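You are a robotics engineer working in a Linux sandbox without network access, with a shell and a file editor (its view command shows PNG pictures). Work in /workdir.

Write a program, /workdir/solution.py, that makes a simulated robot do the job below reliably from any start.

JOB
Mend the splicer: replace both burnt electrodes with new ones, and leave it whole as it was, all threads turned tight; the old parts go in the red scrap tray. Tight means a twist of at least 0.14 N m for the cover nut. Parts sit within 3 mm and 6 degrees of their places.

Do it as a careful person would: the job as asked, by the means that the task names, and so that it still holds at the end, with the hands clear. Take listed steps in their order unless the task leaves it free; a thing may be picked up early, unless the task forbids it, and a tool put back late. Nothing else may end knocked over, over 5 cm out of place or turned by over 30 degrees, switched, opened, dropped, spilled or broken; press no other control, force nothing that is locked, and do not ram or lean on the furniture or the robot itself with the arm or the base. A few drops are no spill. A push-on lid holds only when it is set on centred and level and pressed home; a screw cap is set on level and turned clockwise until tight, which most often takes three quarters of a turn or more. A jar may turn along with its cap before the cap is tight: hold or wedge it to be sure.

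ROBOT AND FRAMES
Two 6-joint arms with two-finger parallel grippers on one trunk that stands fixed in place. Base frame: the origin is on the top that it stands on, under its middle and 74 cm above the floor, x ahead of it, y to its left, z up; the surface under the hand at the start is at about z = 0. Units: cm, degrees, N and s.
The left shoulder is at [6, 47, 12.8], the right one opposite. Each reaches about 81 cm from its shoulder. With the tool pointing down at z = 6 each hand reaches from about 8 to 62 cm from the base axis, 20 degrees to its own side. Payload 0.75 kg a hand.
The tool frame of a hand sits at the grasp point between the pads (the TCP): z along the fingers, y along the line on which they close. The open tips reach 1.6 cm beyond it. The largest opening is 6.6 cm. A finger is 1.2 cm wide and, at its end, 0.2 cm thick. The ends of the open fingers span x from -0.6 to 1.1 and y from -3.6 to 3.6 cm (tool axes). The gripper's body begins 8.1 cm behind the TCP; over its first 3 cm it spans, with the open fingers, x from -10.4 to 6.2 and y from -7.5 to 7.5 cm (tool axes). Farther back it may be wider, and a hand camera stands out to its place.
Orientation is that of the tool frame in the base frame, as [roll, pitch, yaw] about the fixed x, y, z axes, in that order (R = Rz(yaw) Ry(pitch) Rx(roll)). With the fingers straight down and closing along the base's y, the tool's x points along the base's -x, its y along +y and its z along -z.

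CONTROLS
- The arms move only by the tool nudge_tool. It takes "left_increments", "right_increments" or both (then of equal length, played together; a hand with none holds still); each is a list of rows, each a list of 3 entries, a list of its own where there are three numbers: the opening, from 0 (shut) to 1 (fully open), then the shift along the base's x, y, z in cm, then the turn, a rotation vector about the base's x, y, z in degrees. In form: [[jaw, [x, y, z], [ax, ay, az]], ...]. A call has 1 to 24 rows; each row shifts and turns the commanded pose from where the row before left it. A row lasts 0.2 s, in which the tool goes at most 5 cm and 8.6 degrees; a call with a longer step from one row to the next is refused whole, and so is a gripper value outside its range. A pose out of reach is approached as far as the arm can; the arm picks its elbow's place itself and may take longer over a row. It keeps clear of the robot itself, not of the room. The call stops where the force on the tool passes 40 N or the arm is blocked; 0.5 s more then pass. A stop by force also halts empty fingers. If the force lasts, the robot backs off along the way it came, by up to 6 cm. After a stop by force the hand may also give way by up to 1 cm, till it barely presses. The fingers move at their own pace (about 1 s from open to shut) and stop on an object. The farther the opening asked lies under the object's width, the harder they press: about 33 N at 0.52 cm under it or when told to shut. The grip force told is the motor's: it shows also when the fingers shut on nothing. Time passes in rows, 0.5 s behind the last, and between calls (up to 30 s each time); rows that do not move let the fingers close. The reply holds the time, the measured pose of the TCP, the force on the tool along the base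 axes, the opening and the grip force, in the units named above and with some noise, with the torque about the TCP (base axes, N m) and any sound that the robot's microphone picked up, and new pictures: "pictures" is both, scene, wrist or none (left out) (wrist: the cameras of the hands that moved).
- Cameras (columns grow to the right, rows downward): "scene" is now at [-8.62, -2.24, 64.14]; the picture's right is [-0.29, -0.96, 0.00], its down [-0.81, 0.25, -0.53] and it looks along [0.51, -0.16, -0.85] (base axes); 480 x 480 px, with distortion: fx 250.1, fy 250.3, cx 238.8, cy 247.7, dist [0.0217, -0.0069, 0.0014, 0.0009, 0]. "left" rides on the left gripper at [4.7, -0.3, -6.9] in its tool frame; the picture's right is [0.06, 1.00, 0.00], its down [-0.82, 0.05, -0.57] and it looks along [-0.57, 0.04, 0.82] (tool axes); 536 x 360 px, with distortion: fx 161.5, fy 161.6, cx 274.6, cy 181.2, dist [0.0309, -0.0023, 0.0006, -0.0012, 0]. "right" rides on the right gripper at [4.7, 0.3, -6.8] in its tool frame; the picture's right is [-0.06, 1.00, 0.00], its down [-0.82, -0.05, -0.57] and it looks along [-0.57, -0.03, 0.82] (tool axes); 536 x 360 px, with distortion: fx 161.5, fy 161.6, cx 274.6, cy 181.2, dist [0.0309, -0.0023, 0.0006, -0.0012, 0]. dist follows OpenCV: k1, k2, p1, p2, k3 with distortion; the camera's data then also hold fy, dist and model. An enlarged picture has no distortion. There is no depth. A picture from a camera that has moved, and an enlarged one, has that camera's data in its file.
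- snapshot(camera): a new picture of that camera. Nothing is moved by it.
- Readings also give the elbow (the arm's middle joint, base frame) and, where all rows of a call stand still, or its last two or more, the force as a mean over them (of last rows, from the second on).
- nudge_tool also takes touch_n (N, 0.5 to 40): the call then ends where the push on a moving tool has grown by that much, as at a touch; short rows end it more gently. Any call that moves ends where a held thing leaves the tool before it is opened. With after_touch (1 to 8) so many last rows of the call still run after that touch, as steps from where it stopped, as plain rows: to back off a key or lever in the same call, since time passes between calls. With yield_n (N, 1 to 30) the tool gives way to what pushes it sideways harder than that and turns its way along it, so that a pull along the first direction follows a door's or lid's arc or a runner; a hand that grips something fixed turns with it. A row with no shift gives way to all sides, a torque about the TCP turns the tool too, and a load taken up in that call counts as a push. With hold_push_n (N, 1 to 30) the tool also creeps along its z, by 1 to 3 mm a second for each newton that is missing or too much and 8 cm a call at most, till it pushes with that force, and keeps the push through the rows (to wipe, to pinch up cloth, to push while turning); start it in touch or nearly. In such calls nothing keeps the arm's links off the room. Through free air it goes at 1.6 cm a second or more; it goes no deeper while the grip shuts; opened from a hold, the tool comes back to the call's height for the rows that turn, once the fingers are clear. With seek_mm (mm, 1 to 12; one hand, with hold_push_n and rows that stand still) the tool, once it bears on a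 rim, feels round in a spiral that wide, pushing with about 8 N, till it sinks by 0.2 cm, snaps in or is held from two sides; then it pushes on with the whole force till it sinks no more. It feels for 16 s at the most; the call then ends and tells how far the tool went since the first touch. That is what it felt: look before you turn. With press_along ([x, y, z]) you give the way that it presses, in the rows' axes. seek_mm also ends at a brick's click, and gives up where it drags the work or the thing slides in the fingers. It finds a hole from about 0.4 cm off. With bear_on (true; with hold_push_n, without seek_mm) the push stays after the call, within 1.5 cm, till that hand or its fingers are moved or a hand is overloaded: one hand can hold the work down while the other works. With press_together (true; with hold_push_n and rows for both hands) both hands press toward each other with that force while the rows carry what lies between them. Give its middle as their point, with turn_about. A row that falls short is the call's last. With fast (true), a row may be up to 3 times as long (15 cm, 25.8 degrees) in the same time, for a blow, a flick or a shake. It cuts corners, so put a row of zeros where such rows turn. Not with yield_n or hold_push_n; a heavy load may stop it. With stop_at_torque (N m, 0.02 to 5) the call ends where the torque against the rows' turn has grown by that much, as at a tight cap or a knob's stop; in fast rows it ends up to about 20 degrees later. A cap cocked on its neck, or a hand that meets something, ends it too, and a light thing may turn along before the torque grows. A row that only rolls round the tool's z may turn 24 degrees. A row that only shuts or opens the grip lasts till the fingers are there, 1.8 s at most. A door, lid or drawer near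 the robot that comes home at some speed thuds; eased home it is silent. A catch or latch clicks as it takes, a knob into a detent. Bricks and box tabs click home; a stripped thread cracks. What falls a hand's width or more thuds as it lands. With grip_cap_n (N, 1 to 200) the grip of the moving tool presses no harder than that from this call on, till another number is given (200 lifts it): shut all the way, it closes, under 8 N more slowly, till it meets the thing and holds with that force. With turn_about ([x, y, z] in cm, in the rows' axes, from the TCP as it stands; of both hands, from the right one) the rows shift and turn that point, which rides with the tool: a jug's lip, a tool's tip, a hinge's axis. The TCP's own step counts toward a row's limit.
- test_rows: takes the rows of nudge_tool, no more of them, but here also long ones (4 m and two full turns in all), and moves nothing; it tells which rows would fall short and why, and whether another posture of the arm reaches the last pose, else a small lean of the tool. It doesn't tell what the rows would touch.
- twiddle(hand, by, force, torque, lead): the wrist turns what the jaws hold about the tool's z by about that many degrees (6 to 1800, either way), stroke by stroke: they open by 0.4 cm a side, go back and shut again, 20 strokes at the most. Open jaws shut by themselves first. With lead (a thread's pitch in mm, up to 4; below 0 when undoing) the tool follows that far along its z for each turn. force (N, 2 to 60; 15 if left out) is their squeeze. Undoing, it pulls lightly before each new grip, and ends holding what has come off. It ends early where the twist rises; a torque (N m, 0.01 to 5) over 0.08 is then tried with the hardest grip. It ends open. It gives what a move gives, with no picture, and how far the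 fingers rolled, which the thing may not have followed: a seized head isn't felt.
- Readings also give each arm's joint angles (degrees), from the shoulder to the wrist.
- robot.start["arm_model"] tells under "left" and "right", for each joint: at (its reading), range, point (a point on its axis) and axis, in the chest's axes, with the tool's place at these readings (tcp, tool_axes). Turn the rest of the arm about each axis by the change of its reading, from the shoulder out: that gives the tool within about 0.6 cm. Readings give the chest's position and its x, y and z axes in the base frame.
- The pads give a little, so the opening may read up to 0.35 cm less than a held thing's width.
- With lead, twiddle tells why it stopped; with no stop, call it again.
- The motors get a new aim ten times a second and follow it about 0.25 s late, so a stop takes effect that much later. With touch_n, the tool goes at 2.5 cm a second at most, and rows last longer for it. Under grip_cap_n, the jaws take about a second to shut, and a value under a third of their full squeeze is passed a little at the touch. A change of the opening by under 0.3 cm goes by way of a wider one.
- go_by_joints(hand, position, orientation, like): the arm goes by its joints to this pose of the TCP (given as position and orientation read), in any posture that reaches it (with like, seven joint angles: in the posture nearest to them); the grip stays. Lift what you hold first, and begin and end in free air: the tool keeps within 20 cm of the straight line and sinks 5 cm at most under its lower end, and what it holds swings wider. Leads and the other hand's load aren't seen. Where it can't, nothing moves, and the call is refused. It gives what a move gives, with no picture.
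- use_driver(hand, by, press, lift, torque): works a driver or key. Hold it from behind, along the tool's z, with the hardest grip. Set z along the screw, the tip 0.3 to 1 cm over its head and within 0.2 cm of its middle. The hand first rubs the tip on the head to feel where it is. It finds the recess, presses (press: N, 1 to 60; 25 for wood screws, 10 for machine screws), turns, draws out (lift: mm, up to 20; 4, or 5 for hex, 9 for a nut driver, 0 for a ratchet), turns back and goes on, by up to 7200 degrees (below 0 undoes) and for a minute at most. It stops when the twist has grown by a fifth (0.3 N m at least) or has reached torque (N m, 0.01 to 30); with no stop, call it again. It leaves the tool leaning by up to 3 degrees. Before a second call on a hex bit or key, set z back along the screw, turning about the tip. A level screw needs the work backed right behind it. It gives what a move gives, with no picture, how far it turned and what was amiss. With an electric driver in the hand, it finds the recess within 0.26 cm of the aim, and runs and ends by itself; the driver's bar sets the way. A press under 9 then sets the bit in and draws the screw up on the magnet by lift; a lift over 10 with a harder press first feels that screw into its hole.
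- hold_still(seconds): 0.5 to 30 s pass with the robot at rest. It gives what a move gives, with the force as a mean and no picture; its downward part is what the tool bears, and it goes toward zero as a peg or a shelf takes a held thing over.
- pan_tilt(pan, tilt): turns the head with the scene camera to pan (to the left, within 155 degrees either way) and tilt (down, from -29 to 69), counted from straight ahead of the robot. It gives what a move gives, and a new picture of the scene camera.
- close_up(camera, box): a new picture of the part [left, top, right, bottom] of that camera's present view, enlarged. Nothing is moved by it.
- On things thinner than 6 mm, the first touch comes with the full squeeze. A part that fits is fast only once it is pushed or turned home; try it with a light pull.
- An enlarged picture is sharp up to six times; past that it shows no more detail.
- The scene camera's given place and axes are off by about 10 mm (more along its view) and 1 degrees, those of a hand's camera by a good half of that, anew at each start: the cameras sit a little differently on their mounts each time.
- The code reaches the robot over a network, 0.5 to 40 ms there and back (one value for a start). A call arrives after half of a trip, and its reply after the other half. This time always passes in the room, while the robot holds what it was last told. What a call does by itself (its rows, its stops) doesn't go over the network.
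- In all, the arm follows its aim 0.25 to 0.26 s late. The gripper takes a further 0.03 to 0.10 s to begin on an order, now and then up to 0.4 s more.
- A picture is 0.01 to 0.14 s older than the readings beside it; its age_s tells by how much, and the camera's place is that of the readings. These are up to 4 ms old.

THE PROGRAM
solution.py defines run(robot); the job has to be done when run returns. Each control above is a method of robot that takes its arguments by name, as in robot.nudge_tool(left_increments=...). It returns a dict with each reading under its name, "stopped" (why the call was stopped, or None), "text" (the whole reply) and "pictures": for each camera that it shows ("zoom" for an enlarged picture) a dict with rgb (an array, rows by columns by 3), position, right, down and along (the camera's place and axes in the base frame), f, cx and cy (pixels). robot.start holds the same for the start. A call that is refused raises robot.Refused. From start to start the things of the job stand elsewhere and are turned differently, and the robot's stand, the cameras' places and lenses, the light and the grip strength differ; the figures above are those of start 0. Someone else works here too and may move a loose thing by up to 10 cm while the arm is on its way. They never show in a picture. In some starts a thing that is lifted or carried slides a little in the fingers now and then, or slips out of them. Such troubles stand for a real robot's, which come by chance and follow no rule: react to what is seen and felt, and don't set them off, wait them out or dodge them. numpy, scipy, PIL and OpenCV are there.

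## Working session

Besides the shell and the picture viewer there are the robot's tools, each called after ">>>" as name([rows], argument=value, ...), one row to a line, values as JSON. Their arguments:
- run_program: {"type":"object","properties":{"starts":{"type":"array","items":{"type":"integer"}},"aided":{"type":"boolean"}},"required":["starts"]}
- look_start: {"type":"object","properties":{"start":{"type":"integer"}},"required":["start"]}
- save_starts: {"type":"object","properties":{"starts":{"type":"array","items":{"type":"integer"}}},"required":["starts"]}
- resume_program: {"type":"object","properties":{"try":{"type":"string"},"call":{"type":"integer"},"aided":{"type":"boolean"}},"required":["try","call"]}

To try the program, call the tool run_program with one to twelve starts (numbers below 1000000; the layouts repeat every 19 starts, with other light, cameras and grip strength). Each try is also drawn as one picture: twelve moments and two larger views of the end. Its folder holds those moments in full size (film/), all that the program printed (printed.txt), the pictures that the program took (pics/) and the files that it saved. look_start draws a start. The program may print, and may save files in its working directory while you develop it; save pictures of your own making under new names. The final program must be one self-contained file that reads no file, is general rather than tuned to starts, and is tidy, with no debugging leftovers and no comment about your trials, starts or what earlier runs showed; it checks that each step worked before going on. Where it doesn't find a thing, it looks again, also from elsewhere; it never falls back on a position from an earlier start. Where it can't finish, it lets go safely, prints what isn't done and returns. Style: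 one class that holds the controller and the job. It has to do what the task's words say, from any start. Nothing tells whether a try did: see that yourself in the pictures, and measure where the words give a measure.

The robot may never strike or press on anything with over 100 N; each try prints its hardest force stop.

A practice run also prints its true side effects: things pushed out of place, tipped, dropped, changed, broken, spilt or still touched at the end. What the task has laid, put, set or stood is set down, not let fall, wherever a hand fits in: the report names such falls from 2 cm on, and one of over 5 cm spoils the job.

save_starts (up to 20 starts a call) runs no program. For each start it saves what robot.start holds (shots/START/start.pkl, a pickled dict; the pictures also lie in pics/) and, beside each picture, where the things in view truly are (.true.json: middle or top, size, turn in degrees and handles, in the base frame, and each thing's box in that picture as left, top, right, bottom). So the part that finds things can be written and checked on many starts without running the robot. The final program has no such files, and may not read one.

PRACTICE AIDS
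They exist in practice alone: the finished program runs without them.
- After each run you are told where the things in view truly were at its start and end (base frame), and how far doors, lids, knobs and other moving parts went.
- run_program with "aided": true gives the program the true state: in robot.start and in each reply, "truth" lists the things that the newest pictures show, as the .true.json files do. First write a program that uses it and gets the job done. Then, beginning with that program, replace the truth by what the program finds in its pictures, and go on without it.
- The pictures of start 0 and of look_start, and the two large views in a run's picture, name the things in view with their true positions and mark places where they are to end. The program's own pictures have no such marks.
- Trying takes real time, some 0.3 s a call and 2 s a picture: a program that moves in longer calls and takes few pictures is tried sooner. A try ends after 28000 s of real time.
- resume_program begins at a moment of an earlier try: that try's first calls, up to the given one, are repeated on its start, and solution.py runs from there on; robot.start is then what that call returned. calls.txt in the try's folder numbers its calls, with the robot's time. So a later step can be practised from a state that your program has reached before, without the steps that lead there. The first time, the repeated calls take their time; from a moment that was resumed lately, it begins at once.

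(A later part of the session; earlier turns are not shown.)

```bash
        view.fingers = [(fingers(arm.width), arm.T)]

    def calibrate_eye(self, arm):
        """Finds where a hand's camera truly sits, by the fingers in its picture."""
        for width in (4.4, 3.0, 5.4):
            self.open(arm, width)
            view = self.look(arm, apply(arm.T, TIPS), 2.6)
            view.T = arm.eye
            rough = max((fit(view, fingers(width), pose(depth * view.T[:3, 2]), [], (0.45, 0.45, 0.4, 0.4), TIPS, GREY)
                         for depth in (-1.5, 0, 1.5)), key=merit)
            result = fit(view, fingers(width), pose(apply(rough.T, TIPS) - TIPS), [], (0.2, 0.2, 0.4, 0.4), TIPS, GREY)
            if result.quality > 0.75:
                arm.eye = inv(result.T) @ arm.eye
                return
        raise Setback(f'the {arm.name} camera does not show its fingers')

    def calibrate_lean(self, arm):
        """Finds how a hand truly leans, by a look at the splicer; how far off the hand was, or None."""
        top = apply(self.splicer.T, self.hood.cue.patch)
        goal = self.vantage(arm, top - [0, 0, 1.5])
        if goal is None:
            return None
        self.open(arm, FULL_OPENING)
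        self.travel(arm, goal)
        if not self.find(arm, self.splicer, top, 14, LOST):
            raise Setback(f'the {arm.name} camera does not show the splicer')
        for spread in ((0.5, 0.5, 3.0, 2.0), (0.3, 0.3, 1.5, 1.0)):
            view = self.look(arm, apply(self.splicer.T, (0, 0, 2)), 1.5)
            self.track(view, self.splicer, spread)
            self.level(arm, view)
        return apart(arm.T, self.splicer.T)

    # ------------------------------------------------------------ picking and putting

    def pick(self, way, item):
        """Takes a part up; False if it has moved so far that another way may be better."""
        arm, usual = way.arm, any(way.grasp is grasp for grasp in item.grasps)
        self.open(arm, item.opening if usual else 3.0)
        before = where(item)
        self.travel(arm, backed(before @ way.grasp, HOVER))
        self.observe(arm, item, ROUGH)
        change = gap(before, where(item))
        if np.linalg.norm(change[:2]) > 2.5 or (item.turns and abs(np.degrees(change[5])) > 12):
            return False
        self.line(arm, backed(where(item) @ way.grasp, NEAR))
        self.observe(arm, item, FINE)
        goal = levelled(where(item)) @ way.grasp
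        self.settle(arm, backed(goal, NEAR - 0.3), within=0.12)
        if self.lower(arm, goal, 0.5) > 0.3:
            raise Setback(f'the fingers met something on their way to the {item.name}')
        if item in self.nuts and item.on is self.splicer:
            self.unscrew(arm, item)
            goal = at(yaw=heading(inv(goal) @ arm.T)) 
            item.T = pose(apply(inv(arm.T), where(item)[:3, 3]), inv(way.grasp)[:3, :3])
        else:
            self.settle(arm, goal, within=0.1)
            self.relax(arm)
            self.shut(arm, item, 0.2 if usual else 0.5)
            item.T = inv(arm.T) @ levelled(where(item))
        seated, item.on = item.on is self.splicer, arm
        if seated:
            self.line(arm, backed(arm.T, item.entry + 0.3), 0.3)
        self.line(arm, backed(arm.T, HOVER - (item.entry + 0.3 if seated else 0)), 0.8)
        if arm.width < 0.8:
            raise Setback(f'the {item.name} slid out of the fingers')
        return True

    def check_hold(self, arm, view, item):
        """Updates how a part lies in the fingers."""
        if not (self.track(view, item, (0.2, 0.2, 2.0, 2.0)) or self.track(view, item, (0.6, 0.6, 10.0, 8.0))):
            raise Setback(f'the {item.name} is not seen in the fingers')

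    def put(self, way, item):
        """Sets a part down and lets go of it; False if it is not yet as it should be."""
        arm, carrier = way.arm, way.carrier

        def above(height):
            return at(z=height) @ where(carrier) @ way.place @ inv(item.T)

        if carrier is self.splicer:
            done = self.seat(way, item, above)
            if item.on is arm:
                return False
        else:
            self.travel(arm, backed(above(0), HOVER))
            if carrier:
                before = carrier.T
                self.observe(arm, carrier, ROUGH)
                if apart(before, carrier.T) > 2.5:
                    return False
                carrier.T = levelled(carrier.T)
                self.line(arm, above(3.0))
            self.line(arm, above(1.0))
            done = 0.1 < self.lower(arm, above(-1.2)) < 2.0
            if not done:
                raise Setback(f'the {item.name} did not come to rest at the right height')
            item.on, item.T = carrier, inv(where(carrier)) @ levelled(where(item))
        self.open(arm, max(item.opening, arm.width + 1.0))
        self.line(arm, backed(arm.T, NEAR), 0.5)
        if carrier is self.splicer:
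            self.observe(arm, item, FINE)
            off = gap(item.seat, item.T)
            done &= np.hypot(*off[:2]) < 0.26 and abs(off[2]) < 0.2 and (
                not item.turns or np.degrees(np.linalg.norm(off[3:])) < 4.5)
        self.line(arm, backed(arm.T, HOVER - NEAR))
        if carrier is not self.splicer:
            self.observe(arm, item, ROUGH)
        return done and item.on is carrier

    def seat(self, way, item, above):
        """Fits a part into its seat. If it will not go in, it is put on the mat for a new grip."""
        arm = way.arm
        self.travel(arm, above(4.5))
        before = self.splicer.T
        if item in self.nuts:
            self.roll(arm, self.sweep(arm, item)[0])
            way.place = at(*item.seat[:3, 3], heading(inv(self.splicer.T) @ where(item)))
        if item is not self.hood:
            self.observe(arm, self.splicer, ROUGH)
            if apart(before, self.splicer.T) > 2.5:
                return False
        self.line(arm, above(item.entry + 0.6))
        view = self.look(arm)
        self.check_hold(arm, view, item)
        if item is not self.hood and not self.track(view, self.splicer, FINE):
            raise Setback('the splicer is not where it was')
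        self.settle(arm, above(item.entry + 0.25), item.T[:3, 3], 0.06)
        rest = THREAD_LENGTH if item in self.nuts else 0.0
        short = self.lower(arm, above(rest - 0.45), 0.32) - 0.45
        for x, y in ((1, 0), (-1, 0), (0, 1), (0, -1), (2, 0), (-2, 0), (0, 2), (0, -2)):
            if short < 0.17:
                break
            aside = pose(self.splicer.T[:3, :3] @ [0.12 * x, 0.12 * y, 0])
            self.line(arm, aside @ above(rest + short - 0.25), 0.1)
            if where(item)[2, 3] < (self.splicer.T @ way.place)[2, 3] + rest + short - 0.1:
                self.lower(arm, above(rest - 0.45), 0.32)
            short = (inv(self.splicer.T @ way.place) @ where(item))[2, 3] - rest
        self.relax(arm)
        if short >= 0.17:
            self.line(arm, backed(arm.T, 4.5 - short), 0.5)
            self.move(item, None)
            raise Setback(f'the {item.name} does not go into its seat')
        item.on, item.T = self.splicer, inv(self.splicer.T) @ where(item)
        return self.tighten(arm, item) if item in self.nuts else True

    def sight_deck(self, way):
        """Measures the splicer from where the hand will set the hood on it, since the hood will hide it then."""
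        self.open(way.arm, FULL_OPENING)
        for spread, height in ((ROUGH, HOVER), (FINE, 0.0)):
            self.travel(way.arm, backed(self.splicer.T @ way.place @ way.grasp, height + NEAR))
            self.observe(way.arm, self.splicer, spread)

    # ------------------------------------------------------------ the nuts

    def sweep(self, arm, nut):
        """The angles between which the hand can roll freely where it is."""
        angles = np.arange(-150, 151, 15)
        q = np.c_[np.tile(arm.q[:5], (len(angles), 1)), np.radians(angles)]
        free = clearance(arm, q, nut.opening, NO_LOAD, self.obstacles(self.splicer)) > 0
        now = np.degrees(arm.q[5])
        return (max([-150, *(angles[~free & (angles < now)] + 15)]), min([150, *(angles[~free & (angles > now)] - 15)]))

    def regrip(self, arm, nut, angle):
        """Lets go of a nut, rolls the hand to the angle and grips the nut again, right on its axis."""
        self.relax(arm)
        self.open(arm, nut.opening)
        self.roll(arm, angle)
        self.observe(arm, self.splicer, FINE)
        axis = apply(self.splicer.T, nut.seat[:3, 3])
        self.settle(arm, at(*axis, heading(arm.T) + 180) @ nut.grasps[0], (0, 0, TIPS[2]))
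        self.relax(arm)
        self.shut(arm, nut)

    def unscrew(self, arm, nut):
        """Turns a nut until a light pull lifts it."""
        low, high = self.sweep(arm, nut)
        for _ in range(3600 // max(high - low, 60)):
            self.regrip(arm, nut, high)
            self.roll(arm, low)
            nut.T = at(*nut.seat[:2, 3], min(nut.T[2, 3] + THREAD_PITCH * (high - low) / 360,
                                             nut.seat[2, 3] + THREAD_LENGTH))
            if nut.T[2, 3] > nut.seat[2, 3] + 0.7 * THREAD_LENGTH:
                self.relax(arm)
                height, reach = arm.T[2, 3], polar(arm, arm.T[:3, 3])[0]
                self.follow(arm, [arm.q - [0, 0.45 / reach, 0, 0, 0, 0]])
                if arm.T[2, 3] > height + 0.15:
                    nut.T = at(z=arm.T[2, 3] - height) @ nut.T
                    return
        raise Setback(f'the {nut.name} does not come off')

    def tighten(self, arm, nut):
        """Turns a nut down until it is tight; False if it jams before it is down."""
        (low, high), turned, idle = self.sweep(arm, nut), 0.0, []
        self.follow(arm, [arm.q + np.radians([0, 0.15, 0, 0, 0, 0])])
        while turned < 3000:
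            if np.degrees(arm.q[5]) > high - 5:
                self.regrip(arm, nut, low)
            start = np.degrees(arm.q[5])
            free = self.roll(arm, min(start + 150, high), 6.5, stop_at_torque=0.1)
            turned += np.degrees(arm.q[5]) - start
            nut.T = at(*nut.seat[:2, 3], nut.seat[2, 3] + max(THREAD_LENGTH - THREAD_PITCH * turned / 360, 0))
            friction = np.clip(np.median(idle or [0.05]), 0.02, 0.08)
            if free and arm.twist < friction + 0.06:
                idle.append(arm.twist)
            elif self.snug(arm, friction):
                self.relax(arm)
                return turned > 0.8 * 360 * THREAD_LENGTH / THREAD_PITCH
        raise Setback(f'the {nut.name} does not get tight')

    def snug(self, arm, friction):
        """Turns on in small steps; True once the twist, less the wrist's own friction, shows that the nut is tight."""
        twists = []
        while len(twists) < 12 and arm.aim[5] < LIMITS[1, 5]:
            self.roll(arm, np.degrees(arm.aim[5]) + 2.5)
            twists.append(arm.twist - friction)
            if twists[-1] > 0.2 or sum(twist > 0.17 for twist in twists) > 2:
                return True
        return False

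    # ------------------------------------------------------------ the job

    def recover(self, item):
        """Draws the hands back after a setback and finds everything on the table anew."""
        for arm in self.arms:
            load = self.load_of(arm)
            if load and arm.width < 0.8:
                load.on, load.T = None, levelled(where(load), 0.0)
            if np.linalg.norm(arm.T[:3, 3] - arm.home[:3, 3]) > 2:
                if not self.load_of(arm):
                    self.open(arm, min(max(arm.width + 1.0, item.opening), FULL_OPENING))
                if reachable(solve(arm, backed(arm.T, HOVER))):
                    self.line(arm, backed(arm.T, HOVER), 0.8)
        self.survey([other for other in self.things
                     if other is not self.leaflet and other.on in (None, self.holder) and other not in self.burnt
                     or other is item and other.on in (None, self.tray)])

    def move(self, item, carrier):
        """Takes a part into the splicer, into the tray or (carrier None) onto the mat."""
        trouble = None
        for _ in range(TRIES):
            try:
                if trouble:
                    self.recover(item)
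                    trouble = None
                way = self.plan(item, carrier)
                if item is self.hood and way.carrier is self.splicer and item.on is not way.arm:
                    self.sight_deck(way)
                if (item.on is way.arm or self.pick(way, item)) and self.put(way, item) and way.carrier is carrier:
                    return
            except Setback as setback:
                trouble = setback
        raise trouble or Setback(f'the {item.name} does not stay in its place')

    def prepare(self):
        """Clears the head's view, and calibrates the cameras and the hands."""
        for arm in self.arms:
            self.synchronise(arm)
            home = solve(arm, arm.home)
            self.follow(arm, joint_path([arm.q, np.r_[arm.q[0], home[1:5], arm.q[5]], home])[1:])
            self.calibrate_eye(arm)
        self.survey([self.splicer])
        seen, errors = self.splicer.T, []
        for arm in sorted(self.arms, key=lambda arm: -polar(arm, seen[:3, 3])[0]):
            self.calibrate_lean(arm)
        error = (seen - self.splicer.T)[:3, 3] * [1, 1, 0]
        self.head_error = error if np.linalg.norm(error) < 4 else np.zeros(3)
        self.survey([self.tray, self.holder, *self.new])

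    def orient(self):
        """Finds out which way round the splicer stands, now that its inside shows."""
        arm = min(self.arms, key=lambda arm: polar(arm, self.splicer.T[:3, 3])[0])
        self.open(arm, FULL_OPENING)
        goal = self.vantage(arm, apply(self.splicer.T, (0, 0, 3)))
        self.travel(arm, goal)
        view = self.look(arm, self.splicer.T[:3, 3], 1.5)
        fits = [self.match(view, self.splicer, self.splicer.T @ at(yaw=yaw), ROUGH) for yaw in (0, 180)]
        if merit(fits[1]) > merit(fits[0]):
            self.hood.seat = at(yaw=180)
        self.splicer.T = max(fits, key=merit).T

    def steps(self):
        stages = [('take off', [self.hood], None), ('take off', [self.bridge, *self.nuts, *self.covers], None),
                  ('scrap', self.burnt, self.tray), ('fit', self.new, self.splicer),
                  ('put back', [*self.covers, *self.nuts, self.bridge, self.hood], self.splicer)]
        steps = [(f'{verb} the {item.name}', partial(self.move, item, carrier))
                 for verb, items, carrier in stages for item in items]
        return [('find the things', self.prepare), steps[0], ('look into the splicer', self.orient), *steps[1:]]

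    def leave(self):
        """Sets down what a hand still holds and takes the hands home."""
        for arm in self.arms:
            with suppress(Setback, self.robot.Refused):
                if self.load_of(arm):
                    self.move(self.load_of(arm), None)
        with suppress(Setback, self.robot.Refused):
            self.make_way()

    def run(self):
        steps = self.steps()
        try:
            while steps:
                steps[0][1]()
                steps.pop(0)
        except (Setback, self.robot.Refused) as trouble:
            print(f'Stopped: {trouble}. Not done: {", ".join(name for name, _ in steps)}.')
        self.leave()


def run(robot):
    SplicerRepair(robot).run()
E
python3 - <<'E'
s=open('/workdir/src/a_vision.py').read()
s=s.replace("from types import SimpleNamespace as NS\n","from contextlib import suppress\nfrom functools import partial\nfrom types import SimpleNamespace as NS\n")
open('/workdir/src/a_vision.py','w').write(s)
E
cat > src/z_dev.py <<'E'


# ================================================================ DEV ONLY
import pickle as _pk, time as _tm, traceback as _tb, os as _os
np.set_printoptions(precision=2, suppress=True, linewidth=220)
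_LOG = None
_S = NS(calls=0, views=0, t=0.0, t0=_tm.time(), depth=0, job=None, truth=None, reply=None)
def _six(T): return np.r_[T[:3, 3], Rot.from_matrix(T[:3, :3]).as_rotvec(degrees=True)]
def log(*a):
    global _LOG
    if _LOG is None: _LOG = open('log.txt', 'w')
    print('%4d %4.0f %4.0f %s' % (_S.calls, _S.t, _tm.time() - _S.t0, ' ' * _S.depth), *a, file=_LOG, flush=True)
class _Robot:
    def __init__(s, r): s.r = r; s.start = r.start; s.Refused = r.Refused
    def __getattr__(s, n):
        def call(**k):
            try: reply = getattr(s.r, n)(**k)
            except s.r.Refused as e: _S.calls += 1; log('REFUSED', n, e); raise
            _S.calls += 1; _S.t = reply.get('t', _S.t)
            if 'left_position' in reply: _S.reply = reply
            if reply.get('stopped'): log('STOP', reply['stopped'][:150])
            for key in reply:
                if 'sound' in key or 'heard' in key: log('SOUND', key, reply[key])
            if n == 'test_rows' and 'short' in reply['text']: log('test_rows', reply['text'][:150])
            if reply.get('truth'): _S.truth = reply['truth']
            return reply
        return call
def _short(x):
    if isinstance(x, NS):
        if hasattr(x, 'name'): return x.name
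        if hasattr(x, 'grasp'): return 'way(%s cost %.1f grasp %s to %s %s)' % (x.arm.name, x.cost, _six(x.grasp @ pose(TIPS, DOWN))[2:], _short(x.carrier), _six(x.place)[[0, 1, 5]])
        if hasattr(x, 'rgb'): return 'v%d' % getattr(x, 'n', -1)
        if hasattr(x, 'quality'): return 'q %.2f d %.1f %s' % (x.quality, x.doubt, _six(x.T))
    if isinstance(x, np.ndarray): return str(_six(x @ pose(TIPS, DOWN)) if x.shape == (4, 4) else x if x.size < 8 else x.shape)
    if isinstance(x, (float, np.floating)): return '%.2f' % x
    if isinstance(x, list): return '[%d]' % len(x)
    if callable(x): return ''
    return str(x)
def _wrap(name, enter):
    f = getattr(SplicerRepair, name)
    def g(self, *a, **k):
        text = name + ' ' + ' '.join(_short(x) for x in a); c = _S.calls
        if enter: log('>', text); _S.depth += 1
        try: r = f(self, *a, **k)
        except Setback as e:
            if not getattr(e, 'told', 0): log('SETBACK in', text, ':', e); e.told = 1
            raise
        finally: _S.depth -= enter
        extra = ''
        if name in ('track', 'find') and a[1].T is not None: extra = 'rel %s' % _six(a[1].T)
        if name in ('settle', 'lower'): extra = 'calls %d err %s' % (_S.calls - c, apply(a[1], TIPS) - apply(a[0].T, TIPS))
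        if name in ('shut', 'roll'): extra = 'w %.2f tw %.2f q5 %.1f lag %.2f z %.2f' % (a[0].width, a[0].twist, np.degrees(a[0].q[5]), np.degrees(a[0].aim - a[0].q)[5], a[0].T[2, 3])
        if name in ('level', 'calibrate_lean'): extra = 'lean %s' % np.degrees(a[0].lean)
        if name == 'calibrate_eye': extra = str(a[0].eye[:3, 3])
        if name == 'follow':
            if len(a[1]) == 1 and a[0].jaw == 0 and VERBOSE: log('   follow1 z %.2f' % a[0].T[2, 3])
            return r
        if not enter or r is not None or extra: log('<' if enter else '-', name if enter else text, '=', _short(r), extra)
        return r
    setattr(SplicerRepair, name, g)
VERBOSE = True
for _n in 'move pick put seat find search survey recover unscrew tighten calibrate_lean orient sight_deck'.split(): _wrap(_n, 1)
for _n in 'plan travel settle lower shut roll track level calibrate_eye follow'.split(): _wrap(_n, 0)
_look, _match = SplicerRepair.look, SplicerRepair.match
def _look2(self, arm, *a, **k):
    _S.truth = None; v = _look(self, arm, *a, **k); _S.views += 1; v.n = _S.views
    d = dict(vars(v)); d['jpg'] = cv2.imencode('.jpg', d.pop('rgb').astype(np.uint8)[..., ::-1], [1, 95])[1]
    d['truth'] = _S.truth; d['state'] = {t.name: (t.on and t.on.name, t.T, where(t)) for t in self.known()}
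    d['arm'] = arm and (arm.name, arm.T, arm.width)
    _os.makedirs('v', exist_ok=True); _pk.dump(NS(**d), open('v/%03d.pkl' % v.n, 'wb')); return v
def _match2(self, view, item, prior, spread, loose=None):
    r = _match(self, view, item, prior, spread, loose)
    log('  match', _short(view), item.name, spread, _short(r), 'shift', gap(prior, r.T)[:3])
    with open('v/fits.pkl', 'ab') as f: _pk.dump((view.n, item.name, prior, spread, loose and loose.name, r.T, r.quality), f)
    return r
SplicerRepair.look, SplicerRepair.match = _look2, _match2
def run(robot):
    r = _Robot(robot)
    if RESUME:
        job = SplicerRepair.__new__(SplicerRepair); state, first = _pk.load(open(RESUME, 'rb'))
        vars(job).update(state); job.robot = r; job.absorb(robot.start if 'left_position' in robot.start else state['reply'])
    else: job = SplicerRepair(r); first = 0
    steps = job.steps()[:LAST]
    def step(k, name, f):
        def g():
            log('=====', k, name)
            if k: _pk.dump(({**{a: b for a, b in vars(job).items() if a not in ('robot', 'steps')}, 'reply': {a: b for a, b in _S.reply.items() if a != 'pictures'}}, k), open('state%02d_%d.pkl' % (k, _S.calls), 'wb'))
            f()
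        return name, g
    job.steps = lambda: [step(k, *s) for k, s in enumerate(steps)][first:]
    try: job.run()
    except Exception: log(_tb.format_exc()); print(_tb.format_exc()[-600:])
    log('END', {t.name: (t.on and t.on.name, _six(where(t)).round(1).tolist()) for t in job.known()})
E
cat > build.sh <<'E'
#!/bin/bash
# build.sh final | build.sh dev [LAST] [RESUME]
cd /workdir; cat src/[a-d]_*.py > solution.py
if [ "$1" = dev ]; then cat src/z_dev.py >> solution.py; printf "LAST = %s\nRESUME = '%s'\n" "${2:-None}" "$3" >> solution.py; fi
python3 -m py_compile solution.py && wc -l solution.py
E
chmod +x build.sh; ./build.sh dev 1; python3 - <<'E'
import sys;sys.path.insert(0,'/workdir')
from lib import *
s=pickle.load(open('/workdir/shots/0/start.pkl','rb'))
j=SplicerRepair(NS(start=s))
for a in j.arms: print(np.degrees(a.q)*a.signs,s[a.name+'_joint angles'],six(inv(forward(a,a.q)[0])@a.T),np.degrees(solve(a,a.home)))
print(len(HAND),len(wireframe(fingers(3),1.5)))
E
```

```text
1442 solution.py
[ 52.76  22.82  51.06   0.05 107.04  52.47] [52.7, 22.8, 0.0, 51.1, 0.1, 107.1, 52.5] [-0.  0.  0.  0. -0. -0.] [  0.   -12.03  83.39   0.   108.64   0.  ]
[49.71  3.1  78.88 -0.02 98.66 49.4 ] [49.7, 3.1, 0.0, 78.9, 0.1, 98.7, 49.4] [-0.  0.  0. -0. -0.  0.] [  0.   -12.03  83.39   0.   108.64   0.  ]
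103 64
```

```bash
cd /workdir && ls -la . src && cat build.sh && wc -l src/*.py && cat src/a_vision.py
```

```text
.:
total 268
drwxr-xr-x  8 agent agent  4096 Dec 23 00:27 .
drwxr-xr-x 22 root  root   4096 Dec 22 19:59 ..
drwxr-xr-x  2 agent agent  4096 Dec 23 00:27 __pycache__
-rwxr-xr-x  1 agent agent   291 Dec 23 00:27 build.sh
-rw-r--r--  1 agent agent  8913 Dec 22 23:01 ctl.py
-rw-r--r--  1 agent agent  7668 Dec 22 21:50 ctl_old.py
-rw-r--r--  1 agent agent  2331 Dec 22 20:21 dbg.py
-rw-r--r--  1 agent agent  2818 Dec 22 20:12 dev.py
-rw-r--r--  1 agent agent  2429 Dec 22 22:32 ex.py
-rw-r--r--  1 agent agent  3410 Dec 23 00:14 eyes.pkl
-rw-r--r--  1 agent agent  1203 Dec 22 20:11 kin.py
-rw-r--r--  1 agent agent  2143 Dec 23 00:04 lib.py
-rw-r--r--  1 agent agent  2742 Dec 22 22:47 models.py
-rw-r--r--  1 agent agent   553 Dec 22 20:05 mont.py
drwxr-xr-x  2 agent agent  4096 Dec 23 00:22 pics
-rw-r--r--  1 agent agent  1110 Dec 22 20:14 plot.py
drwxr-xr-x 50 agent agent  4096 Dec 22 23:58 runs
drwxr-xr-x 21 agent agent  4096 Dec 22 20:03 shots
-rw-r--r--  1 agent agent 73975 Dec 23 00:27 solution.py
drwxr-xr-x  2 agent agent  4096 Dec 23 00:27 src
drwxr-xr-x  3 agent agent  4096 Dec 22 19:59 start0
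-rw-r--r--  1 agent agent   566 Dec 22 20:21 t1.py
-rw-r--r--  1 agent agent  1230 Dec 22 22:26 t10.py
-rw-r--r--  1 agent agent  1090 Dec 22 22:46 t11.py
-rw-r--r--  1 agent agent   806 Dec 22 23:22 t12.py
-rw-r--r--  1 agent agent   781 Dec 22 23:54 t13.py
-rw-r--r--  1 agent agent   801 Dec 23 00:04 t14.py
-rw-r--r--  1 agent agent   671 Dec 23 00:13 t15.py
-rw-r--r--  1 agent agent  3285 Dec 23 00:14 t16.py
-rw-r--r--  1 agent agent   715 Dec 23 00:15 t17.py
-rw-r--r--  1 agent agent   557 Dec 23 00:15 t18.py
-rw-r--r--  1 agent agent   509 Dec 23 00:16 t19.py
-rw-r--r--  1 agent agent  1357 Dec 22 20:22 t2.py
-rw-r--r--  1 agent agent   575 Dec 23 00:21 t20.py
-rw-r--r--  1 agent agent   956 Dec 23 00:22 t21.py
-rw-r--r--  1 agent agent   315 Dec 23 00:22 t22.py
-rw-r--r--  1 agent agent   696 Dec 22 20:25 t3.py
-rw-r--r--  1 agent agent  2568 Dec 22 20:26 t4.py
-rw-r--r--  1 agent agent   870 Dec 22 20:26 t5.py
-rw-r--r--  1 agent agent   842 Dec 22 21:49 t6.py
-rw-r--r--  1 agent agent   726 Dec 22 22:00 t7.py
-rw-r--r--  1 agent agent  1004 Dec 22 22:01 t8.py
-rw-r--r--  1 agent agent   972 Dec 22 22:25 t9.py
-rw-r--r--  1 agent agent 11188 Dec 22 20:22 vis.py

src:
total 92
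drwxr-xr-x 2 agent agent  4096 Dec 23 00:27 .
drwxr-xr-x 8 agent agent  4096 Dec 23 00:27 ..
-rw-r--r-- 1 agent agent 17412 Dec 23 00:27 a_vision.py
-rw-r--r-- 1 agent agent  7200 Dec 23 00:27 b_things.py
-rw-r--r-- 1 agent agent  6350 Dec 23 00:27 c_arm.py
-rw-r--r-- 1 agent agent 37465 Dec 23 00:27 d_job.py
-rw-r--r-- 1 agent agent  5527 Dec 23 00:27 z_dev.py
#!/bin/bash
# build.sh final | build.sh dev [LAST] [RESUME]
cd /workdir; cat src/[a-d]_*.py > solution.py
if [ "$1" = dev ]; then cat src/z_dev.py >> solution.py; printf "LAST = %s\nRESUME = '%s'\n" "${2:-None}" "$3" >> solution.py; fi
python3 -m py_compile solution.py && wc -l solution.py
  379 src/a_vision.py
  130 src/b_things.py
  128 src/c_arm.py
  710 src/d_job.py
   93 src/z_dev.py
 1440 total
"""Mends a fusion splicer: takes it apart, swaps its two electrodes and puts it together again.

Every thing is a set of convex solids whose edges are fitted to the pictures. The head camera finds the things,
the hand cameras guide each grip and each fit. Lengths are in cm; poses are 4 x 4 matrices.
"""
from contextlib import suppress
from functools import partial
from types import SimpleNamespace as NS

import cv2
import numpy as np
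from scipy.spatial import ConvexHull
from scipy.spatial.transform import Rotation as Rot


# ---------------------------------------------------------------- poses and solids

def pose(p=(0, 0, 0), R=np.eye(3)):
    p, R = np.asarray(p, float), np.asarray(R, float)
    T = np.zeros(np.broadcast_shapes(p.shape[:-1], R.shape[:-2]) + (4, 4))
    T[..., :3, :3], T[..., :3, 3], T[..., 3, 3] = R, p, 1
    return T


def turn(vector):
    vector = np.asarray(vector, float)
    return Rot.from_rotvec(vector.reshape(-1, 3)).as_matrix().reshape(vector.shape + (3,))


def about(axis, angle):
    return turn(np.multiply.outer(angle, np.eye(3)[axis]))


def at(x=0.0, y=0.0, z=0.0, yaw=0.0):
    """A level pose; the yaw is in degrees."""
    return pose(np.stack(np.broadcast_arrays(x, y, z), -1), about(2, np.radians(yaw)))


def heading(T):
    return np.degrees(np.arctan2(T[..., 1, 0], T[..., 0, 0]))


def levelled(T, z=None):
    return at(T[0, 3], T[1, 3], T[2, 3] if z is None else z, heading(T))


def inv(T):
    return np.linalg.inv(T)


def apply(T, P):
    return np.asarray(P, float) @ T[:3, :3].T + T[:3, 3]


def gap(A, B):
    """The shift and the turn that lead from pose A to pose B, along the base axes."""
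    return np.r_[B[:3, 3] - A[:3, 3], Rot.from_matrix(B[:3, :3] @ A[:3, :3].T).as_rotvec()]


def apart(A, B):
    return float(np.hypot(*(A[:2, 3] - B[:2, 3])))


def blend(A, B, part):
    d = np.multiply.outer(part, gap(A, B))
    return pose(A[:3, 3] + d[..., :3], turn(d[..., 3:]) @ A[:3, :3])


def moved(T, pivot, delta):
    """T shifted by delta[:3] and turned by delta[3:] about the pivot, all in its own axes."""
    R = turn(delta[3:])
    return T @ pose(delta[:3] + pivot - R @ pivot, R)


def solid(points, colour=(0, 0, 0), weight=1.0):
    """A convex body: its corners, its face planes, its edges, and how much these count in a fit."""
    points = np.array(points, float)
    hull = ConvexHull(points)
    planes, face = [], []
    for equation in hull.equations:
        same = [k for k, plane in enumerate(planes) if np.abs(plane - equation).max() < 1e-4]
        face.append(same[0] if same else len(planes))
        if not same:
            planes.append(equation)
    edges = {tuple(sorted(np.delete(corners, k))) + tuple(sorted((face[t], face[n])))
             for t, corners in enumerate(hull.simplices) for k, n in enumerate(hull.neighbors[t])
             if face[t] != face[n]}
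    return NS(points=points, planes=np.array(planes), edges=np.array(sorted(edges)),
              colour=np.array(colour, float), weight=weight)


def box(x, y, z, colour=(0, 0, 0), weight=1.0):
    """A box between two bounds along each axis; a single number stands for both its signs."""
    x, y, z = ((-bounds, bounds) if np.isscalar(bounds) else bounds for bounds in (x, y, z))
    return solid([(a, b, c) for a in x for b in y for c in z], colour, weight)


def lathe(x, y, rings, colour=(0, 0, 0), weight=1.0, sides=8):
    angles = np.arange(sides) * 2 * np.pi / sides
    return solid([(x + r * np.cos(a), y + r * np.sin(a), z) for r, z in rings for a in angles], colour, weight)


def placed(model, T):
    return [NS(**{**vars(s), 'points': apply(T, s.points), 'planes': s.planes @ inv(T)}) for s in model]


def wireframe(model, spacing):
    """Points along all edges of a model."""
    ends = np.vstack([s.points[s.edges[:, :2]] for s in model])
    points = np.vstack([np.linspace(a, b, int(np.linalg.norm(b - a) / spacing) + 2) for a, b in ends])
    return np.unique(points.round(2), axis=0)


def distance(points, solids):
    """For each point a lower bound of its distance from the solids; below zero inside one."""
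    nearest = np.full(points.shape[:-1], 99.0, np.float32)
    flat = points.reshape(-1, 3).T.astype(np.float32)
    for s in solids:
        planes = s.planes.astype(np.float32)
        nearest = np.minimum(nearest, (planes[:, :3] @ flat + planes[:, 3:]).max(0).reshape(nearest.shape))
    return nearest


# ---------------------------------------------------------------- fitting a model to a picture

def features(rgb):
    """Log brightness and two hues that do not depend on the brightness."""
    r, g, b = np.moveaxis(np.asarray(rgb, np.float32), -1, 0)
    total = r + g + b + 45
    return np.stack([np.log(total), 3 * (r - g) / total, 3 * ((r + g) / 2 - b) / total], -1)


def make_view(picture):
    rgb = np.ascontiguousarray(picture['rgb']).astype(np.float32)
    axes = Rot.from_matrix(np.c_[picture['right'], picture['down'], picture['along']]).as_matrix()
    return NS(rgb=rgb, f=float(picture['f']), c=np.array([picture['cx'], picture['cy']], float),
              size=np.array(rgb.shape[1::-1]), T=pose(picture['position'], axes), fingers=[])


def project(view, P):
    """Pixels of points in the camera's frame."""
    return view.c + view.f * P[..., :2] / np.maximum(P[..., 2:], 0.1)


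def pixels(view, P):
    """Pixels of points in the base frame."""
    return project(view, apply(inv(view.T), P))


def rays(view, uv):
    uv = np.asarray(uv, float)
    return np.concatenate([(uv - view.c) / view.f, np.ones(uv.shape[:-1] + (1,))], -1)


def sample(image, uv, border=cv2.BORDER_REPLICATE):
    uv = np.ascontiguousarray(uv, np.float32)
    return cv2.remap(image, uv[..., 0], uv[..., 1], cv2.INTER_LINEAR, borderMode=border)


def cast(scene, directions):
    """Where rays from the camera meet (model, pose) pairs: depth, body, how level its face is; and the bodies."""
    bodies = [(s, T) for model, T in scene for s in model]
    depth = np.full(len(directions), np.inf)
    index = np.full(len(directions), -1)
    up = np.ones(len(directions))
    for k, (s, T) in enumerate(bodies):
        normals = s.planes[:, :3] @ T[:3, :3].T
        rate = normals @ directions.T
        t = (normals @ T[:3, 3] - s.planes[:, 3])[:, None] / np.where(np.abs(rate) < 1e-9, 1e-9, rate)
        entering = np.where(rate < 0, t, -np.inf)
        near, far = entering.max(0), np.where(rate >= 0, t, np.inf).min(0)
        hit = (near < far) & (near > 0) & (near < depth)
        depth[hit], index[hit] = near[hit], k
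        up[hit] = s.planes[entering[:, hit].argmax(0), 2]
    return depth, index, up, [s for s, _ in bodies]


def outline(view, model, T, others, backdrop, spacing=5.0):
    """Points on the model's visible edges, with the change of colour expected across each; None if too few."""
    eye = inv(T)[:3, 3]
    ends, owner = [], []
    for k, s in enumerate(model):
        front = s.planes[:, :3] @ eye + s.planes[:, 3] > 0
        a, b = s.edges[:, 2], s.edges[:, 3]
        sharp = (s.planes[a, :3] * s.planes[b, :3]).sum(1) < 0.6
        shown = s.edges[((front[a] != front[b]) | (front[a] & sharp)) & (s.weight > 0), :2]
        ends.append(s.points[shown])
        owner += [k] * len(shown)
    ends = np.vstack(ends)
    seen = apply(T, ends)
    tangent = np.diff(project(view, seen), axis=1)[:, 0]
    length = np.linalg.norm(tangent, axis=1)
    count = np.where(seen[..., 2].min(1) > 0.5, np.clip(np.round(length / spacing), length > 2, 120), 0).astype(int)
    edge = np.repeat(np.arange(len(ends)), count)
    along = (np.arange(len(edge)) - (np.cumsum(count) - count)[edge] + 0.5) / count[edge]
    P = ends[edge, 0] + along[:, None] * (ends[edge, 1] - ends[edge, 0])
    uv = project(view, apply(T, P))
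    inside = ((uv > 4) & (uv < view.size - 5)).all(1)
    P, uv, edge = P[inside], uv[inside], edge[inside]
    normal, owner = tangent[edge, ::-1] * [1, -1] / length[edge, None], np.array(owner, int)[edge]
    probes = uv + np.array([-2.2, -0.6, 0.6, 2.2])[:, None, None] * normal
    depth, index, up, bodies = cast([(model, T)] + others, rays(view, probes).reshape(-1, 3))
    depth, index, up = (x.reshape(4, -1) for x in (depth, index, up))
    colours = np.array([s.colour for s in bodies] + [backdrop], float)[index]
    shaded = features(colours * (0.55 + 0.45 * np.clip(up, 0, 1))[..., None])
    change = shaded[2] - shaded[1]
    trust = np.where(np.linalg.norm(change[:, 1:], axis=1) > 0.4, 0.3, 1.0)
    change[:, 0] *= trust
    strength = np.linalg.norm(change, axis=1)
    plain = np.maximum(np.abs(shaded[0] - shaded[1]).max(1), np.abs(shaded[3] - shaded[2]).max(1)) < 0.25
    keep = (depth[1:3] > apply(T, P)[:, 2] - 0.25).all(0) & (index[1:3] == owner).any(0) & plain & (strength > 0.2)
    if keep.sum() < 12:
        return None
    weight = np.array([s.weight for s in model])[owner] * np.where((colours[1] == colours[2]).all(1), 0.35, 1.0)
    direction = change / np.maximum(strength, 1e-6)[:, None]
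    direction[:, 0] *= trust
    return NS(P=P[keep], normal=normal[keep], direction=direction[keep], strength=strength[keep], weight=weight[keep])


def agreement(edges, change):
    """How well measured changes of colour (one row for each edge point) match the expected ones."""
    got = (change * edges.direction[:, None]).sum(-1) / np.minimum(edges.strength, 1.0)[:, None]
    return np.clip(2.2 * got, -0.3, 1.0)


def find_steps(view, edges, uv, reach):
    """Along each edge normal: the places of colour steps and how well each matches."""
    offsets = np.arange(-reach - 3, reach + 3.01, 0.5)
    line = uv[:, None] + offsets[None, :, None] * edges.normal[:, None]
    side = edges.normal[:, None, ::-1] * [1, -1]
    profile = sum(sample(view.rgb, line + k * side) for k in (-1.5, -0.5, 0.5, 1.5)) / 4
    slope = np.linalg.norm(profile[:, 4:] + profile[:, 3:-1] - profile[:, 1:-3] - profile[:, :-4], axis=2)
    left, mid, right = slope[:, 3:-5], slope[:, 4:-4], slope[:, 5:-3]
    feat = features(profile)
    match = agreement(edges, feat[:, 11:-1] - feat[:, 1:-11])
    match = np.where((mid >= left) & (mid > right) & (match > 0.2), match, 0)
    shift = 0.25 * (left - right) / np.minimum(left - 2 * mid + right, -1e-6)
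    return offsets[6:-6] + np.clip(shift, -0.25, 0.25), match


def refine(view, edges, T, prior, pivot, sigma, reach):
    """Robust least squares of the edge points onto the colour steps, under a prior on the pose."""
    uv = project(view, apply(T, edges.P))
    places, match = find_steps(view, edges, uv, reach)
    rows = np.arange(len(uv))
    for width in np.geomspace(max(reach / 2, 1.0), 0.8, 6):
        Q = apply(T, edges.P)
        now = ((project(view, Q) - uv) * edges.normal).sum(1)
        best = (match / (1 + ((places - now[:, None]) / width) ** 2)).argmax(1)
        error = places[rows, best] - now
        w = edges.weight * match[rows, best] / (1 + (error / width) ** 2) ** 2 / (2 * width ** 2)
        pull = np.c_[edges.normal, -(edges.normal * Q[:, :2]).sum(1) / Q[:, 2]] * (view.f / Q[:, 2:]) @ T[:3, :3]
        J = np.c_[pull, np.cross(edges.P - pivot, pull)]
        D = inv(prior) @ T
        off = np.r_[apply(D, pivot) - pivot, Rot.from_matrix(D[:3, :3]).as_rotvec()]
        step = np.linalg.solve((J.T * w) @ J + np.diag(sigma ** -2), (J.T * w) @ error - off / sigma ** 2)
        T = moved(T, pivot, step)
    good = (match[rows, best] > 0) & (np.abs(error) < 1.3)
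    return NS(T=T, edges=edges, good=good, quality=float(edges.weight @ good / edges.weight.sum()),
              doubt=float(((off / sigma) ** 2).sum()))


def search(view, edges, T, pivot, sigma):
    """A few poses around T at which the edge points meet the expected colours best."""
    rng = np.random.default_rng(0)
    pick = rng.permutation(len(edges.P))[:220]
    few = NS(**{key: value[pick] for key, value in vars(edges).items()})
    per_cm = view.f / apply(T, few.P)[:, 2].mean()
    centres, scale = np.zeros((1, 6)), 1.0
    for _ in range(3):
        blur = float(np.clip(0.25 * scale * per_cm * sigma[:3].max(), 1.2, 5.0))
        feat = features(cv2.GaussianBlur(view.rgb, (0, 0), 0.6 * blur))
        deltas = centres[rng.integers(len(centres), size=1200)] + 1.3 * scale * sigma * rng.normal(size=(1200, 6))
        deltas[:len(centres)] = centres
        P = ((few.P - pivot) @ turn(deltas[:, 3:]).swapaxes(1, 2)).swapaxes(0, 1) + pivot + deltas[:, :3]
        uv = project(view, apply(T, P))
        step = (1 + blur) * few.normal[:, None]
        score = few.weight @ agreement(few, sample(feat, uv + step) - sample(feat, uv - step)) / few.weight.sum()
        score -= 0.004 * ((deltas / sigma) ** 2).sum(1)
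        centres, scale = deltas[np.argsort(-score)[:12]], 0.4 * scale
    return [moved(T, pivot, delta) for delta in centres[[0, 4, 9]]]


def fit(view, model, prior, others, spread, pivot, backdrop):
    """The model's pose near the prior, and the share of its edges that the picture confirms.

    Poses are in the base frame. The spread is that of the prior: across and up (cm), tilt and yaw (degrees).
    """
    across, up, tilt, yaw = spread
    sigma, pivot = np.r_[across, across, up, np.radians([tilt, tilt, yaw])], np.array(pivot, float)
    into_camera = inv(view.T)
    start, others = into_camera @ prior, [(other, into_camera @ T) for other, T in others]
    edges = outline(view, model, start, others, backdrop)
    if edges is None:
        return NS(T=prior, quality=0.0, doubt=0.0)
    starts = [start] + search(view, edges, start, pivot, sigma)
    result = max((refine(view, edges, T, start, pivot, sigma, 6) for T in starts), key=merit)
    for reach in (5, 3):
        edges = outline(view, model, result.T, others, backdrop, 4.0)
        if edges is None:
            return NS(T=prior, quality=0.0, doubt=0.0)
        result = refine(view, edges, result.T, start, pivot, sigma, reach)
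    result.T = view.T @ result.T
    return result


def merit(result):
    return result.quality - 0.004 * result.doubt


# ---------------------------------------------------------------- finding things by their colour

def chart(view, image, centre, half, step):
    """A one-channel image of the view, redrawn on a level square round the centre; and its cells' places."""
    ticks = np.arange(-half, half + step / 2, step)
    places = np.stack(np.broadcast_arrays(ticks[:, None], ticks, 0.0), -1) + centre
    return sample(image.astype(np.float32), pixels(view, places), cv2.BORDER_CONSTANT), places


def mat_mask(view):
    _, red, yellow = np.moveaxis(features(cv2.GaussianBlur(view.rgb, (0, 0), 0.7)), -1, 0)
    return (red < -0.3) & (red > -1.15) & (np.abs(yellow) < 0.45)


def likeness(view, colour):
    """For each pixel how like the colour it is: by hue, and for a grey or white also by brightness."""
    feat, wanted = features(view.rgb), features(colour)
    like = np.exp(-((feat[..., 1:] - wanted[1:]) ** 2).sum(-1) / 0.18)
    return like if np.abs(wanted[1:]).max() > 0.2 else like * view.rgb.min(-1) / 255


def blobs(view, cue, centre, half):
    """The places round the centre that stand out as patches of the cue's colour and size, the clearest first."""
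    step = min(cue.size / 6, 0.5)
    like, places = chart(view, likeness(view, cue.colour), centre, half + cue.size, step)
    size = cue.size / step
    score = cv2.GaussianBlur(like, (0, 0), size / 3) - cv2.GaussianBlur(like, (0, 0), size / 1.2)
    peaks = (score == cv2.dilate(score, np.ones((int(size) | 1,) * 2))) & (score > 0.01)
    peaks &= np.linalg.norm(places - centre, axis=-1) < half
    return places[peaks][np.argsort(-score[peaks])]


def hull_of(mask):
    corners = cv2.convexHull(cv2.findNonZero(cv2.erode(np.uint8(mask), np.ones((3, 3)))))
    return cv2.fillConvexPoly(np.zeros(mask.shape, np.uint8), corners, 1) > 0


def paper_mask(view, table):
    """For each pixel 1 on white paper and -1 on the mat; a grey counts for paper only within the table's outline."""
    mat = mat_mask(view)
    light = view.rgb @ [1.6, 0.4, -1.0] / np.median(view.rgb[mat][:, 1])
    inside = cv2.fillConvexPoly(np.zeros(mat.shape, np.uint8), cv2.convexHull(np.int32(pixels(view, table))), 1)
    grey = np.where(inside, 0.3, -0.4) * np.interp(light, [0.5, 0.7], [0, 1])
    return np.where(mat, -1, grey + (1 - grey) * np.interp(light, [1.0, 1.3], [0, 1]))


def silhouette_fit(view, model, weights, places):
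    """The level pose near one of the places at which the model's silhouette covers most of the weights."""
    small = cv2.resize(weights.astype(np.float32), None, fx=0.5, fy=0.5, interpolation=cv2.INTER_AREA)

    def covered(x):
        mask = np.zeros(small.shape, np.uint8)
        for s in model:
            uv = pixels(view, apply(at(x[0], x[1], 0, x[2]), s.points)) / 2
            cv2.fillConvexPoly(mask, cv2.convexHull(np.int32(8 * np.clip(uv, -2000, 2000))), 1, shift=3)
        return float(small[mask > 0].sum())

    def climb(x):
        score = covered(x)
        for size in (4, 2, 1, 0.5):
            for step in np.tile(np.vstack([np.eye(3), -np.eye(3)]) * [size, size, 3 * size], (3, 1)):
                while (better := covered(x + step)) > score:
                    x, score = x + step, better
        return score, tuple(x)

    rough = sorted((np.r_[place[:2], yaw] for place in places for yaw in range(0, 360, 30)), key=covered)
    _, (x, y, yaw) = max(climb(x) for x in rough[-12:])
    return at(x, y, 0, yaw)
```

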